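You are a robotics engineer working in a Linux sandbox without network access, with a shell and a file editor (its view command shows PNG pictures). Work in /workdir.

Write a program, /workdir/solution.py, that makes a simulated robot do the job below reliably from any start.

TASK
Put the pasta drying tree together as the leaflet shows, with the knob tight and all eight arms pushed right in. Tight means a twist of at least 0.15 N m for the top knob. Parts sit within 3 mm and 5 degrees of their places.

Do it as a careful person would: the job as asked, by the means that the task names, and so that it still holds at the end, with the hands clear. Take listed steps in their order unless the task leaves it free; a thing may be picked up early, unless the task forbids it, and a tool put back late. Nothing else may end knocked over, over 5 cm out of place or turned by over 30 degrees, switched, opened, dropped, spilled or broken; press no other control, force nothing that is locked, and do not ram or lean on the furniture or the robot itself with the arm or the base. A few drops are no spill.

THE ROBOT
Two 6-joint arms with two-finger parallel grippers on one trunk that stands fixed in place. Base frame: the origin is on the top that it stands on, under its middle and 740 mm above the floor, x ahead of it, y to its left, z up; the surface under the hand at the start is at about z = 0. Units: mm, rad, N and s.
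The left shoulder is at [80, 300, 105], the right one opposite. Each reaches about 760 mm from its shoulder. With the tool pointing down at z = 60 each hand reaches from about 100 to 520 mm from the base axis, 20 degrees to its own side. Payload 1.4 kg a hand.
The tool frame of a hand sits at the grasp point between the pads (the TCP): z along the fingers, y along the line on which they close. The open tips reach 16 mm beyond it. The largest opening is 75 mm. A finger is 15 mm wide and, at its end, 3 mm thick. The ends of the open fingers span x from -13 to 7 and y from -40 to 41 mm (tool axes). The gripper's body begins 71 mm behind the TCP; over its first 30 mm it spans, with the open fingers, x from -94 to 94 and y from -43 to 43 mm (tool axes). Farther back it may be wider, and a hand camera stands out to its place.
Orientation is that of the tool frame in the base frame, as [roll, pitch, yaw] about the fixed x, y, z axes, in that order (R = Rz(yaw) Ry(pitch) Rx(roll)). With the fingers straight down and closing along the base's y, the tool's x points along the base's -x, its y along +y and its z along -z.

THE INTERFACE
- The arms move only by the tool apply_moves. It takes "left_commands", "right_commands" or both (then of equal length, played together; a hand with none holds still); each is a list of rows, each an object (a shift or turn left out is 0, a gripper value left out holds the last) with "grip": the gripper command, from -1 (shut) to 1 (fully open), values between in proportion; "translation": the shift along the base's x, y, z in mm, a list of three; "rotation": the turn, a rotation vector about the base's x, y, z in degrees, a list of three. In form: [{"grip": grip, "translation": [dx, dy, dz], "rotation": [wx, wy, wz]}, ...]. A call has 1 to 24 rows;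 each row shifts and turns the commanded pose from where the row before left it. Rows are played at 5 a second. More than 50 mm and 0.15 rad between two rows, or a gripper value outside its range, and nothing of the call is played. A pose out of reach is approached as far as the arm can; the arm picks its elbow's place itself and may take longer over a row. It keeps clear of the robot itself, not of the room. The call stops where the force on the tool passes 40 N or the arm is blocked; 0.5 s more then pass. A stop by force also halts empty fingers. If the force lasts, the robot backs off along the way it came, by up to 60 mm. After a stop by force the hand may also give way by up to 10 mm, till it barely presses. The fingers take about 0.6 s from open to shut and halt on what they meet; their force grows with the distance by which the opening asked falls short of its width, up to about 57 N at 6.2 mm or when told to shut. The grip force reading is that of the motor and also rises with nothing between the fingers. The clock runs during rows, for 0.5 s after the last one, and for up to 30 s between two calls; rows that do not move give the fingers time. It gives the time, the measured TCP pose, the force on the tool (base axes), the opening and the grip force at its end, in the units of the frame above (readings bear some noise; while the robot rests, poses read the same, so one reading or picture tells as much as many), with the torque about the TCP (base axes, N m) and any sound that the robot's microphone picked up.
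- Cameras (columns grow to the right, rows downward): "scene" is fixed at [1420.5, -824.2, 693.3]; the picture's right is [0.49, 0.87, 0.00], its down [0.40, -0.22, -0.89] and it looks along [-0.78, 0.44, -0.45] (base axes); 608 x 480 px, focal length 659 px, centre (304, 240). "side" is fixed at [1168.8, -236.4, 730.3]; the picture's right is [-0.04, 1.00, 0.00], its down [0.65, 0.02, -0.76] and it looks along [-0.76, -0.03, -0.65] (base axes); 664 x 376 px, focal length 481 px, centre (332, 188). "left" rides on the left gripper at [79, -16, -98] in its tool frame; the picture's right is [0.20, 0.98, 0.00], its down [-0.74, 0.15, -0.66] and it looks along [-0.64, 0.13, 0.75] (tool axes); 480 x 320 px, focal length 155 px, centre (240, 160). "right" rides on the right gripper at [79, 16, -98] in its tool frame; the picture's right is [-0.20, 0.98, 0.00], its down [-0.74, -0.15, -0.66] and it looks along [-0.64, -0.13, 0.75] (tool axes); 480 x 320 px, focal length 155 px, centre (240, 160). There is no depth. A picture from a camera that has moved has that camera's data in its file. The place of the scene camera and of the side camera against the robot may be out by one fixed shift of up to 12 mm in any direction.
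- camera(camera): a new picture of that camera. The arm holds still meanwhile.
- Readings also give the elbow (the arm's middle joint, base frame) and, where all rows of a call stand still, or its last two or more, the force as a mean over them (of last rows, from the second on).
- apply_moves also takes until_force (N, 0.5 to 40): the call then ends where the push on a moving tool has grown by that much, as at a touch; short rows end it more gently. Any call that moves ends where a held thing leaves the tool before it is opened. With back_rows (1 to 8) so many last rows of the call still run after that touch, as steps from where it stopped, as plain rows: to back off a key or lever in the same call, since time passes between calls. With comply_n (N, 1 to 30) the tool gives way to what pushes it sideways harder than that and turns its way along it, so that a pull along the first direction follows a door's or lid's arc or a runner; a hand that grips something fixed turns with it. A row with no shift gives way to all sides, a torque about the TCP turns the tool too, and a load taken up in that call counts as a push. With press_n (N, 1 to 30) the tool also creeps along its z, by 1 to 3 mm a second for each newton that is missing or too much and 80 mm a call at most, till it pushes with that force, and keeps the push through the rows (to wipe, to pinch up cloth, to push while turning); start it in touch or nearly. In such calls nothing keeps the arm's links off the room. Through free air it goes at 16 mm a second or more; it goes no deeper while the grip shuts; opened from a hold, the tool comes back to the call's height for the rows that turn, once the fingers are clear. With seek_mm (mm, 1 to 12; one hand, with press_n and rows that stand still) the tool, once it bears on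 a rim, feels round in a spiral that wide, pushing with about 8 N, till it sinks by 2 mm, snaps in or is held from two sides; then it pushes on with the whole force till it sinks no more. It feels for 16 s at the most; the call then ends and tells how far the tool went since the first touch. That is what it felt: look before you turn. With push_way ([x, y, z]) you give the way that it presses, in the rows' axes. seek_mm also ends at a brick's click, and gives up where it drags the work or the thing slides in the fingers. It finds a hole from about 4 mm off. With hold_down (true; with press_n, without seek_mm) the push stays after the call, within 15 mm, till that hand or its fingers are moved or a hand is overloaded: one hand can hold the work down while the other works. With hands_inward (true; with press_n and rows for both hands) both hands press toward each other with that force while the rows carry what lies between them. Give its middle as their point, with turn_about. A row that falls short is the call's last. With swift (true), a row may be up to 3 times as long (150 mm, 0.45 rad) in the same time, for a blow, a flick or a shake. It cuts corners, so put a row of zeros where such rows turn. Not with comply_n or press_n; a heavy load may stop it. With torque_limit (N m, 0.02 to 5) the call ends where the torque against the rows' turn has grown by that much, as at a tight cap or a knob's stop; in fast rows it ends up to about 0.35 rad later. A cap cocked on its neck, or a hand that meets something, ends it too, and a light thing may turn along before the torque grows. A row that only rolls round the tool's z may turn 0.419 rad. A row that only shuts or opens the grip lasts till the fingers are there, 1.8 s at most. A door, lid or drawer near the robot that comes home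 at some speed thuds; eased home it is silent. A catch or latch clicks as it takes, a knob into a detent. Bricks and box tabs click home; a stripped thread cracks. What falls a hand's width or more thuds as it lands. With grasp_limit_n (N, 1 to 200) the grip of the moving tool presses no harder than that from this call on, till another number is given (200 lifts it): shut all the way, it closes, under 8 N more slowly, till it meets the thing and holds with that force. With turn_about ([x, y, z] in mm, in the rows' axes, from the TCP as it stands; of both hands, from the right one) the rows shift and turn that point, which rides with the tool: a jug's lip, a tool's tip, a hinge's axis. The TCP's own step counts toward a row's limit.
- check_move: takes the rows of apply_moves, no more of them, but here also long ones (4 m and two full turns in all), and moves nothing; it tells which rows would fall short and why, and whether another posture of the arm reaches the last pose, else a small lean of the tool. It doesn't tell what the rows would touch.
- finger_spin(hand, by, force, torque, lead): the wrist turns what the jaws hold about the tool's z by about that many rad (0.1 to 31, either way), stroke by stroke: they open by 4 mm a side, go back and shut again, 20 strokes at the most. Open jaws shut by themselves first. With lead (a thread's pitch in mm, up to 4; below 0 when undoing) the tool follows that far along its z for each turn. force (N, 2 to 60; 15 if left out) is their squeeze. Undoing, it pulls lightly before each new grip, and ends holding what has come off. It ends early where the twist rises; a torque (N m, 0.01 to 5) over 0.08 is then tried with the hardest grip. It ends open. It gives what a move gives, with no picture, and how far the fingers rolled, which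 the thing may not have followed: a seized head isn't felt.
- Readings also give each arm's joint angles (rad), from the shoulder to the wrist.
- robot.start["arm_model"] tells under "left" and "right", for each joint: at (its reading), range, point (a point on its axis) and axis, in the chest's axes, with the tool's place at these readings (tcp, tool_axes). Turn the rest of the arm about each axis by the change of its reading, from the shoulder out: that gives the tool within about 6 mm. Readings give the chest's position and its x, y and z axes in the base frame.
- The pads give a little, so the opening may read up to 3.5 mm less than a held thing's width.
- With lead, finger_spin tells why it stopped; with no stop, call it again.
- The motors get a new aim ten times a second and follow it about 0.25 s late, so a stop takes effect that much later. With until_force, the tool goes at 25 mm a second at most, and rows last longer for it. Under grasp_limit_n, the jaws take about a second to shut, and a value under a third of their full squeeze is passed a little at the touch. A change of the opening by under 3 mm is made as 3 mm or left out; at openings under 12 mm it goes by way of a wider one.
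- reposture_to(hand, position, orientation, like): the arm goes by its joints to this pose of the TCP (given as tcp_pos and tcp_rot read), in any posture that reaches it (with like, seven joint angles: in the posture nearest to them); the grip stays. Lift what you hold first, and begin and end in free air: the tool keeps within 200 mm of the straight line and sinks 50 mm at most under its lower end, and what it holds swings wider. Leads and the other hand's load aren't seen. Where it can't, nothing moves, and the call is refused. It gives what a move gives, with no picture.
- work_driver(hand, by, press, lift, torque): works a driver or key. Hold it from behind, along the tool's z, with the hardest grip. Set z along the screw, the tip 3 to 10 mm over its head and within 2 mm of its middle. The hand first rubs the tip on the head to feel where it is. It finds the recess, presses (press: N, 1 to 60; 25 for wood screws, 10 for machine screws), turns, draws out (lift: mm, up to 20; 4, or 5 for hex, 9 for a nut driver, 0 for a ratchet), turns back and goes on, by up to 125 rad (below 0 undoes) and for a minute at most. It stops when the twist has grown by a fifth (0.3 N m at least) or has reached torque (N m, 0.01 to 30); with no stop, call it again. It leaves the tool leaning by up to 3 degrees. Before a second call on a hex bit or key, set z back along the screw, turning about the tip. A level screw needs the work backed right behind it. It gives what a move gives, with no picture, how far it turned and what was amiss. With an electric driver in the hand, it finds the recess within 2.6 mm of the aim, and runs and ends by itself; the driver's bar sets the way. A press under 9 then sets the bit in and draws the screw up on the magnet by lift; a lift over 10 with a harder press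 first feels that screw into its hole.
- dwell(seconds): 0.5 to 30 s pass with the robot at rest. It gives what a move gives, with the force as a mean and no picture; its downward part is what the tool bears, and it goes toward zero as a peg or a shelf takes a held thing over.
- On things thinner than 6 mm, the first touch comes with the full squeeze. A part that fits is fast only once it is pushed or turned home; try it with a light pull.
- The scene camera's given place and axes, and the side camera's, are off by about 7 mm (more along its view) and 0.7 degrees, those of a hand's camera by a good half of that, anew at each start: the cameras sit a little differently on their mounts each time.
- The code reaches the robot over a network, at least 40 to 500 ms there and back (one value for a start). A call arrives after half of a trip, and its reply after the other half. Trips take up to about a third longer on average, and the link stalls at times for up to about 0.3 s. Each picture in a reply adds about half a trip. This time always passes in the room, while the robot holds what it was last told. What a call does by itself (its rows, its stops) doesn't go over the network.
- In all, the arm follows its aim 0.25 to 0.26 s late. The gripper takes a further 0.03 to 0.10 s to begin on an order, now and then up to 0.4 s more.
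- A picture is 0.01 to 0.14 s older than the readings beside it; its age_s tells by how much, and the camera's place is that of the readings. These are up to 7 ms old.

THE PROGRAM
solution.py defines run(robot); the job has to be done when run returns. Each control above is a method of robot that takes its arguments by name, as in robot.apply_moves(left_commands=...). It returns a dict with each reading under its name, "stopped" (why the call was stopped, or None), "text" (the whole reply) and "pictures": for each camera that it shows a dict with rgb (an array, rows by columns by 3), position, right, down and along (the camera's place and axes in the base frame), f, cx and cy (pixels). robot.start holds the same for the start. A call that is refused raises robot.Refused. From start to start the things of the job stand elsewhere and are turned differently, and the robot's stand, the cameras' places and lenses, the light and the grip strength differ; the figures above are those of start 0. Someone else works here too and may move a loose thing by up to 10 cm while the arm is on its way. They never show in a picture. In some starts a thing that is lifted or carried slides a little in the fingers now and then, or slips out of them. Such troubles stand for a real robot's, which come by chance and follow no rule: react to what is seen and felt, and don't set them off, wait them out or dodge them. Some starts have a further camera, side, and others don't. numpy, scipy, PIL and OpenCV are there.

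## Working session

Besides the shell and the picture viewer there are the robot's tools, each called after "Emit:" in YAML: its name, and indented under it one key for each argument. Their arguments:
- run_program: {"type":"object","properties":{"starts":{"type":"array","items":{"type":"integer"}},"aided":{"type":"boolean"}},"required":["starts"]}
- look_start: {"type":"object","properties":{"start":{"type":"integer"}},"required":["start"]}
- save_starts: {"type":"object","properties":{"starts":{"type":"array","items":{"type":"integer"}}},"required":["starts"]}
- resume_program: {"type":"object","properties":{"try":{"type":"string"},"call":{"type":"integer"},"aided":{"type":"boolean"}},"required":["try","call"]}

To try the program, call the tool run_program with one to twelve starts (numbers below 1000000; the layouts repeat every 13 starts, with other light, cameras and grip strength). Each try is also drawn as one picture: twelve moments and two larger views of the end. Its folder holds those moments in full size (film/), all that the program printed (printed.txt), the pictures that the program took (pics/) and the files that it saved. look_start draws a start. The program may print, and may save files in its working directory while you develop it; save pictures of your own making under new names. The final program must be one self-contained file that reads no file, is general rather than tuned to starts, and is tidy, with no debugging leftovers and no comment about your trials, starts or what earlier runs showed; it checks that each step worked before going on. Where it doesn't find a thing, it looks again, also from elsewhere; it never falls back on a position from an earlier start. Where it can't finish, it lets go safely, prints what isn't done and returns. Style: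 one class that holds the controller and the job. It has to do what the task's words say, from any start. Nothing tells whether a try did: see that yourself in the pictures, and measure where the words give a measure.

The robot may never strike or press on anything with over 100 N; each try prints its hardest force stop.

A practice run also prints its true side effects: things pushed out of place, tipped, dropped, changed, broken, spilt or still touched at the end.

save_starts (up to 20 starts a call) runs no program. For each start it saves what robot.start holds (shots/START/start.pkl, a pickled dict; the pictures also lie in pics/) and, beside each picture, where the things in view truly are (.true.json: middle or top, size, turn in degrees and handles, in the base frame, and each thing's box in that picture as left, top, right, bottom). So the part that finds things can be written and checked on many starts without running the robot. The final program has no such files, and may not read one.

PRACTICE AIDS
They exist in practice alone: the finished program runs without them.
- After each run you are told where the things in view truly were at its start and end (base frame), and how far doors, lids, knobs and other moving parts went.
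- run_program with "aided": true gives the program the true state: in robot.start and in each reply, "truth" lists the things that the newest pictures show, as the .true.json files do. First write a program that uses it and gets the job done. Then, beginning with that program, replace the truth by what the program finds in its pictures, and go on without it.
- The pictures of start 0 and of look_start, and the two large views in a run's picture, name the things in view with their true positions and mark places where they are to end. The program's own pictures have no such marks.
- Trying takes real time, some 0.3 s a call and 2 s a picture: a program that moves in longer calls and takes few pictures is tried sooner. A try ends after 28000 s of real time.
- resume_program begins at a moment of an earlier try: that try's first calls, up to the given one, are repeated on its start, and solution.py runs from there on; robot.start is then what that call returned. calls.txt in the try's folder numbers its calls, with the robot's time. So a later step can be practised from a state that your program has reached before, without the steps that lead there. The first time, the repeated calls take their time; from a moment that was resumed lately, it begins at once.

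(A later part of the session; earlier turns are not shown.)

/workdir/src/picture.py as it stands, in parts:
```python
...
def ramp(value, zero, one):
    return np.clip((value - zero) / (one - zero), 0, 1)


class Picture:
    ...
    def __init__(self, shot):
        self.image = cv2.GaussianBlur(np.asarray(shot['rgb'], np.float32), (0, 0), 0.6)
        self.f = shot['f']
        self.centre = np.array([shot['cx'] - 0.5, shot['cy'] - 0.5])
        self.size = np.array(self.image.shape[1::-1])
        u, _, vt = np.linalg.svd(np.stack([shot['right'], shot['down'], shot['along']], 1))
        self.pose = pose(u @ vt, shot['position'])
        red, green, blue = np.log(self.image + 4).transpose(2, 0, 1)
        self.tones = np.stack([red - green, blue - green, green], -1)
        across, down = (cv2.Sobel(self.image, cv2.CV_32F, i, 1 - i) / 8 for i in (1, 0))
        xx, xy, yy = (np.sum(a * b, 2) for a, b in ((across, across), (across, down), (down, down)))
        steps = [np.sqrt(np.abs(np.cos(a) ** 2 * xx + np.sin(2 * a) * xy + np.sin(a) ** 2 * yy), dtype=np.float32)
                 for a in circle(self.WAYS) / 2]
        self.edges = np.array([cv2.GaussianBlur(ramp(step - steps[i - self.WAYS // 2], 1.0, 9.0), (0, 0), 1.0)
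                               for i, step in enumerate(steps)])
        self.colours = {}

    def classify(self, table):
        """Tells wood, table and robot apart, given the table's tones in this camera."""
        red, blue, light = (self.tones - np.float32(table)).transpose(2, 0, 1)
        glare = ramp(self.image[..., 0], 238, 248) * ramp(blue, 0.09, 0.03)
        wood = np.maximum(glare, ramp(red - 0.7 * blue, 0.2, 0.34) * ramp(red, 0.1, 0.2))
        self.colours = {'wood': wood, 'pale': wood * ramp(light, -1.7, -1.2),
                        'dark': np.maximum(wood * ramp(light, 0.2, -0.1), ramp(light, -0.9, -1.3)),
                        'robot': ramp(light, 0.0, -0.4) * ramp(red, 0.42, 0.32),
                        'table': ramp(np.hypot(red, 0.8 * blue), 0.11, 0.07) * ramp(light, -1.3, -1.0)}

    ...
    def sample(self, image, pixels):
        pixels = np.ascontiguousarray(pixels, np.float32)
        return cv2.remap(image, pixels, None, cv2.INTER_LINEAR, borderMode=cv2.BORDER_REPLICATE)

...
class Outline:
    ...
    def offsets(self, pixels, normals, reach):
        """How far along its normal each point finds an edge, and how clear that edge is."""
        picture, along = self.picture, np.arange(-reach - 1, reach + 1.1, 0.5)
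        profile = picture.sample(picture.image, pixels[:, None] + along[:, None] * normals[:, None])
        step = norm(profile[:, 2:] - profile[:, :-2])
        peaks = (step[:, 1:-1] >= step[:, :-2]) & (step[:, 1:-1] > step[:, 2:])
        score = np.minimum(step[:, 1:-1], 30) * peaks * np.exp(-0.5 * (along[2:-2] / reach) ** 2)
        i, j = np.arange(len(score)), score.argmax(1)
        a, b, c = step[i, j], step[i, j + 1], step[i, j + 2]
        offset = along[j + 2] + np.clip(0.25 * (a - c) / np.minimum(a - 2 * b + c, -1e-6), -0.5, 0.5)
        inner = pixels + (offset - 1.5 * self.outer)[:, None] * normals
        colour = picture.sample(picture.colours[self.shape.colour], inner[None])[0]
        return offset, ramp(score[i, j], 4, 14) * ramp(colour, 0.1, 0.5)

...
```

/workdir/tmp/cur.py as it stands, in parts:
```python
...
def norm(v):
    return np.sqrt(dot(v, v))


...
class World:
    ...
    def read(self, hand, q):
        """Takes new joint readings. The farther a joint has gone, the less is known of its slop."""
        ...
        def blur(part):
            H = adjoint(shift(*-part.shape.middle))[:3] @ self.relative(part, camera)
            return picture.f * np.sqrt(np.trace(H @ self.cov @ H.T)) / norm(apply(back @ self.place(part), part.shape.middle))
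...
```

```bash
cd /workdir; python3 - <<'E'
p='/workdir/src/picture.py'; s=open(p).read()
s=s.replace("""        across, down = (cv2.Sobel(self.image, cv2.CV_32F, i, 1 - i) / 8 for i in (1, 0))
""","""        self.gain = 1 / np.clip(cv2.blur(self.image.mean(2), (5, 5)) / 80, 0.35, 1)
        across, down = (cv2.Sobel(self.image, cv2.CV_32F, i, 1 - i) * self.gain[..., None] / 8 for i in (1, 0))
""")
s=s.replace("wood * ramp(light, -1.7, -1.2)","wood * ramp(light, -2.6, -2.1)")
s=s.replace("""        step = norm(profile[:, 2:] - profile[:, :-2])
""","""        step = norm(profile[:, 2:] - profile[:, :-2]) * picture.sample(picture.gain, pixels[:, None])
""")
s=s.replace("""        inner = pixels + (offset - 1.5 * self.outer)[:, None] * normals
        colour = picture.sample(picture.colours[self.shape.colour], inner[None])[0]
""","""        inner = pixels + (offset - np.outer((1.5, 3), self.outer))[..., None] * normals
        colour = picture.sample(picture.colours[self.shape.colour], inner).max(0)
""")
open(p,'w').write(s)
E
time ./py tmp/ev.py 8 034_start{0,1,2,4,5,7,8,10,11};  ./py tmp/sh.py 034_start0 124 153 211 331
```

```text
lower foot  182 true <.45: 0.000 <.6: 0.000 med 0.96 | false >.45: 0.220 >.6: 0.098
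upper foot  178 true <.45: 0.000 <.6: 0.006 med 0.95 | false >.45: 0.228 >.6: 0.108
post        189 true <.45: 0.011 <.6: 0.048 med 0.91 | false >.45: 0.280 >.6: 0.132
pale hub    194 true <.45: 0.015 <.6: 0.031 med 0.91 | false >.45: 0.254 >.6: 0.069
collar      134 true <.45: 0.007 <.6: 0.037 med 0.92 | false >.45: 0.190 >.6: 0.086
dark hub    172 true <.45: 0.006 <.6: 0.029 med 0.92 | false >.45: 0.229 >.6: 0.078
knob        88 true <.45: 0.045 <.6: 0.068 med 0.86 | false >.45: 0.116 >.6: 0.043
dowel       226 true <.45: 0.013 <.6: 0.053 med 0.91 | false >.45: 0.593 >.6: 0.426
[('0', 329, 'knob', 0.22, 147), ('0', 331, 'knob', 0.41, 243), ('0', 337, 'knob', 0.42, 205), ('5', 297, 'pale hub', 0.43, 425), ('5', 297, 'dowel', 0.34, 224), ('7', 16, 'dark hub', 0.44, 216), ('7', 65, 'pale hub', 0.41, 140)]
124 right call 330 post(np.float64(0.25), 406) pale hub(np.float64(0.96), 287) collar(np.float64(0.83), 286) dark hub(np.float64(0.76), 303)
153 right call 388 post(np.float64(0.21), 452) pale hub(np.float64(0.95), 310) collar(np.float64(0.77), 278) dark hub(np.float64(0.68), 283)
211 right call 578 pale hub(np.float64(0.72), 343) collar(np.float64(0.33), 244) dark hub(np.float64(0.85), 455) knob(np.float64(0.79), 90)
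331 right call 998 pale hub(np.float64(0.93), 285) collar(np.float64(0.9), 135) dark hub(np.float64(0.8), 381) knob(np.float64(0.31), 235)
real	0m51.978s
user	0m51.357s
sys	0m0.748s
```

View /workdir/tmp/m.png

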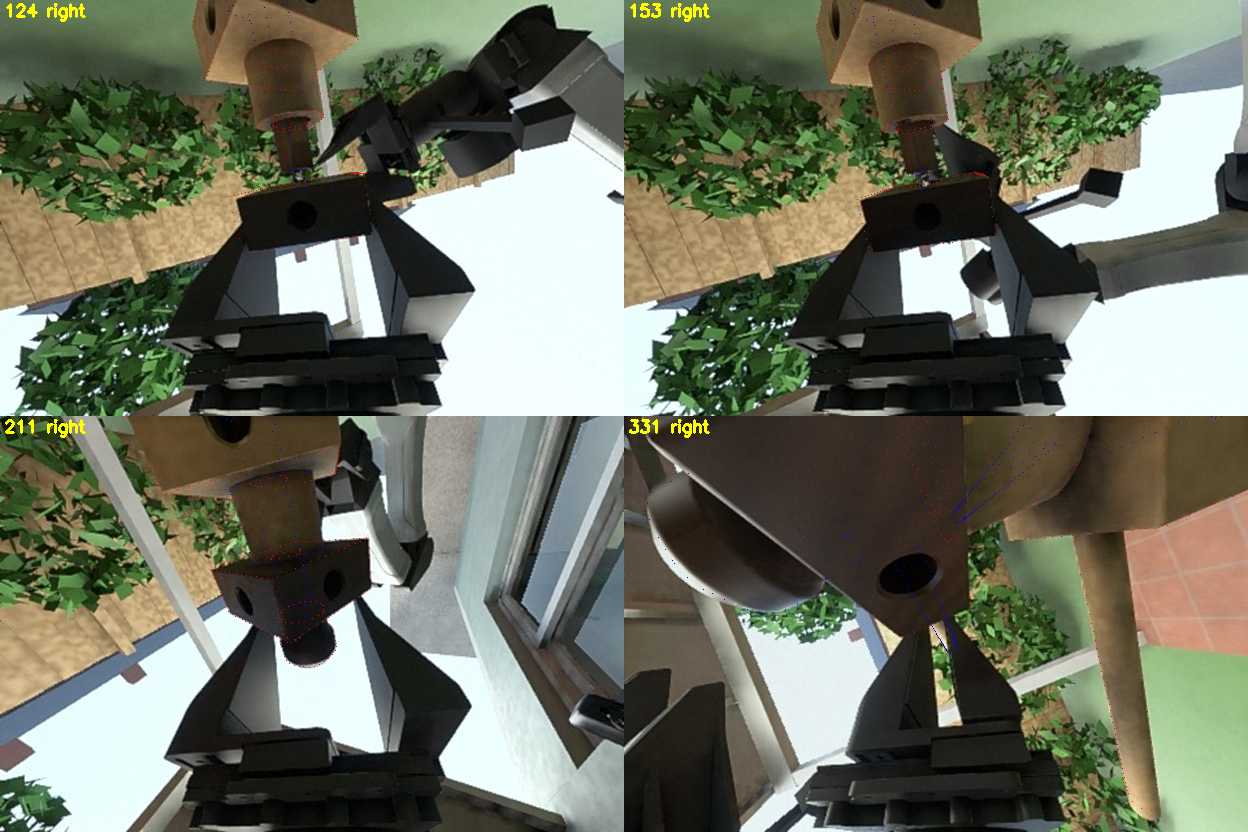

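```bash
cd /workdir; cat > st <<'E'
#!/bin/bash
# st RUN 'step name N' : the lines of one step
W=${W:-150} /workdir/lg $1 | awk -v k="STEP $2" 'index($0,"STEP"){f=index($0,k)} f' | grep -v "stops so far: [0-9]*.\]" | sed 's/ t=[0-9]*\]/]/'
E
chmod +x st; ./st 034_start4 'fit the upper foot' | grep -v 'hover\|at grasp\|FETCH'; ./st 034_start5 'fit the upper foot 1' | tail -9;  ./st 034_start5 'fit the post 1' | tail -16
```

```text
[48 #19] STEP fit the upper foot 1
[48 #19] TAKE right upper foot [ -35.3 0. 23.97 -179.84 0. 7.85] [49.53 23.61 98.53 53.83 2.92 38.76]
[57 #22] lifted 39.8 [-0.65 -0.23 -1.42 -0.33 -0.23 -0.24] [0.62 0.33 0.74 0.31 0.37 0.29]
[60 #24] MATE upper foot ['right'] [-1.07 -1.42 40.51] [ 47.34 17.07 107.97 51.16 -2.72 -42. ]
[65 #25] over [-0.39 -1.42 34.62] [0.36 0.27 0.33 0.23 0.27 0.18]
[67 #25] pressed 25 (0, 0) [ 0.52 -0.59 24.94] [-0.1, 0.6, -1.0]
[68 #26] looked [ 0.59 -2.01 24.77] True True
[70 #26] pressed -3 (0, 0) [ 0.53 -0.85 14.05] [-1.2, -1.1, 6.6]
[71 #27] looked [ 0.55 -2.21 14.86] True True
[72 #27] pressed -6 (0, 0) [ 1.23 -1.49 14.81] [0.6, 0.6, 10.4]
[73 #28] looked [ 0.72 -2.24 14.83] True True
[74 #28] FAILURE the upper foot doesn't go right down
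[74 #28] STEP fit the upper foot 2
[86 #34] MATE upper foot ['right'] [-1.79 -2.26 40.65] [ 47.27 16.31 108.91 50.02 -2.88 -42.11]
[89 #35] over [-1.31 -0.63 34.24] [0.34 0.25 0.32 0.19 0.2 0.15]
[91 #35] pressed 25 (0, 0) [ 0.62 -0.66 24.75] [-1.3, 0.6, -1.2]
[92 #36] looked [ 0.65 -1.15 24.6 ] True True
[94 #36] pressed -3 (0, 0) [ 0.07 -0.44 13.9 ] [-1.6, -1.7, 9.4]
[95 #37] looked [-0.01 -1.55 15.13] True True
[96 #37] pressed -6 (0, 0) [ 0.29 -0.26 14.99] [-0.8, 0.1, 11.7]
[97 #38] looked [ 0.56 -1.39 15.17] True True
[98 #38] FAILURE the upper foot doesn't go right down
[98 #38] STEP fit the upper foot 3
[110 #44] MATE upper foot ['right'] [ 1.66 -1.5 41.46] [ 46.93 15.14 110.41 48.47 -3.73 -42.82]
[114 #45] over [-0.62 -0.89 34.14] [0.34 0.25 0.31 0.18 0.17 0.15]
[116 #45] pressed 25 (0, 0) [-0.69 -0.18 24.91] [-0.2, -1.0, -2.4]
[117 #46] looked [-0.57 -1.01 24.74] True True
[119 #46] pressed -3 (0, 0) [0.56 0.88 0.71] [0.4, 0.3, -0.2]
[120 #47] looked [0.68 0.07 0.3 ] True True
[123 #48] SEATED upper foot True [-0. -0.43 0.01 0.56 -0.14 0.02] [([290.0, -119.0, 15.0], -90.0, 0)]
[69 #25] pressed 25 (0, 0) [ 0.36 0.05 25.29] [-1.1, -1.1, -2.4]
[70 #26] looked [ 0.25 1.46 25.24] True True
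[72 #26] pressed -3 (0, 0) [0.93 3.25 7.13] [-0.5, -0.1, 1.8]
[73 #27] event right nudged upper foot (0.33, 486) (0.93, 502) [ 1.85 0.21 5.02 -0.22 -6.58 0.4 ]
[73 #27] looked [-0.17 2.43 12.57] True True
[74 #27] pressed -6 (0, 0) [1.49 3.21 7.26] [-0.2, -0.2, 3.0]
[75 #28] event right nudged upper foot (0.28, 501) (0.9, 506) [ 2.45 -0.08 5.51 0.03 -6.89 -0.24]
[75 #28] looked [ 1.02 2.08 13.07] True True
[76 #28] FAILURE the upper foot doesn't go right down
[118 #44] hover [-0.14 0.07 0.02 -0. 0.01 0. ] [0.46 0.6 0.5 0.11 0.2 0.16]
[121 #45] at grasp [ 0.09 2.28 -0.13 -0.01 -0.23 -0.5 ]
[124 #46] lifted 27.7 [-0.73 0.13 -1.36 -0.62 -0.85 -0.32] [0.55 0.93 0.65 0.26 0.23 0.29]
[131 #49] MATE post ['right', 'left'] [ 2.92 2.43 34.3 ] [ 70.28 13.12 119.48 39.46 64.31 -98.33]
[137 #51] over [ 0.46 4.06 31.96] [0.42 0.34 0.34 0.19 0.16 0.19]
[139 #51] pressed 23 (0, 0) [-0.67 -2.39 28.06] [-1.0, -0.6, -0.7]
[141 #53] looked [ 0.99 0.3 27.6 ] True True
[146 #55] pressed 23 (0.8, 0) [ 2.68 -3.25 29.34] [-0.5, -1.0, -0.4]
[148 #57] looked [ 4.39 -1.02 28.22] True True
[153 #59] pressed 23 (-0.8, 0) [-1.52 -1.65 27.08] [-0.5, 1.0, -1.4]
[155 #61] looked [ 0.04 -0.37 26.09] True True
[160 #63] pressed 23 (0, 0.8) [-1.46 -1.81 27.18] [0.2, 1.1, -0.4]
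[162 #65] looked [ 0.24 -0.06 26.59] True True
[167 #67] pressed 23 (0, -0.8) [ 1.23 -2.99 28.82] [0.1, -1.7, -0.1]
[169 #69] looked [ 2.94 -1.24 28.08] True True
[173 #71] FAILURE the post doesn't go in
```

```bash
cd /workdir && wc -l src/*.py && cat mk.sh
```

```text
   192 src/arms.py
   314 src/control.py
    86 src/dev.py
    99 src/finder.py
   317 src/job.py
   277 src/kin.py
   116 src/knob.py
   161 src/picture.py
   202 src/room.py
   261 src/shapes.py
   352 src/world.py
    18 src/x1.py
    21 src/x2.py
    36 src/x3.py
    14 src/x4.py
    37 src/x5.py
    53 src/x6.py
  2556 total
#!/bin/bash
# mk.sh dev [checkpoint] | final
cd /workdir/src; ALL="kin.py shapes.py picture.py finder.py world.py room.py control.py job.py knob.py arms.py"
if [ "$1" = final ]; then cat $ALL | grep -v ' #D$' > ../solution.py
else cat $ALL dev.py > ../solution.py; [ -n "$2" ] && echo "RESUME = '/workdir/runs/$2'" >> ../solution.py; fi
python3 -m py_compile ../solution.py
```

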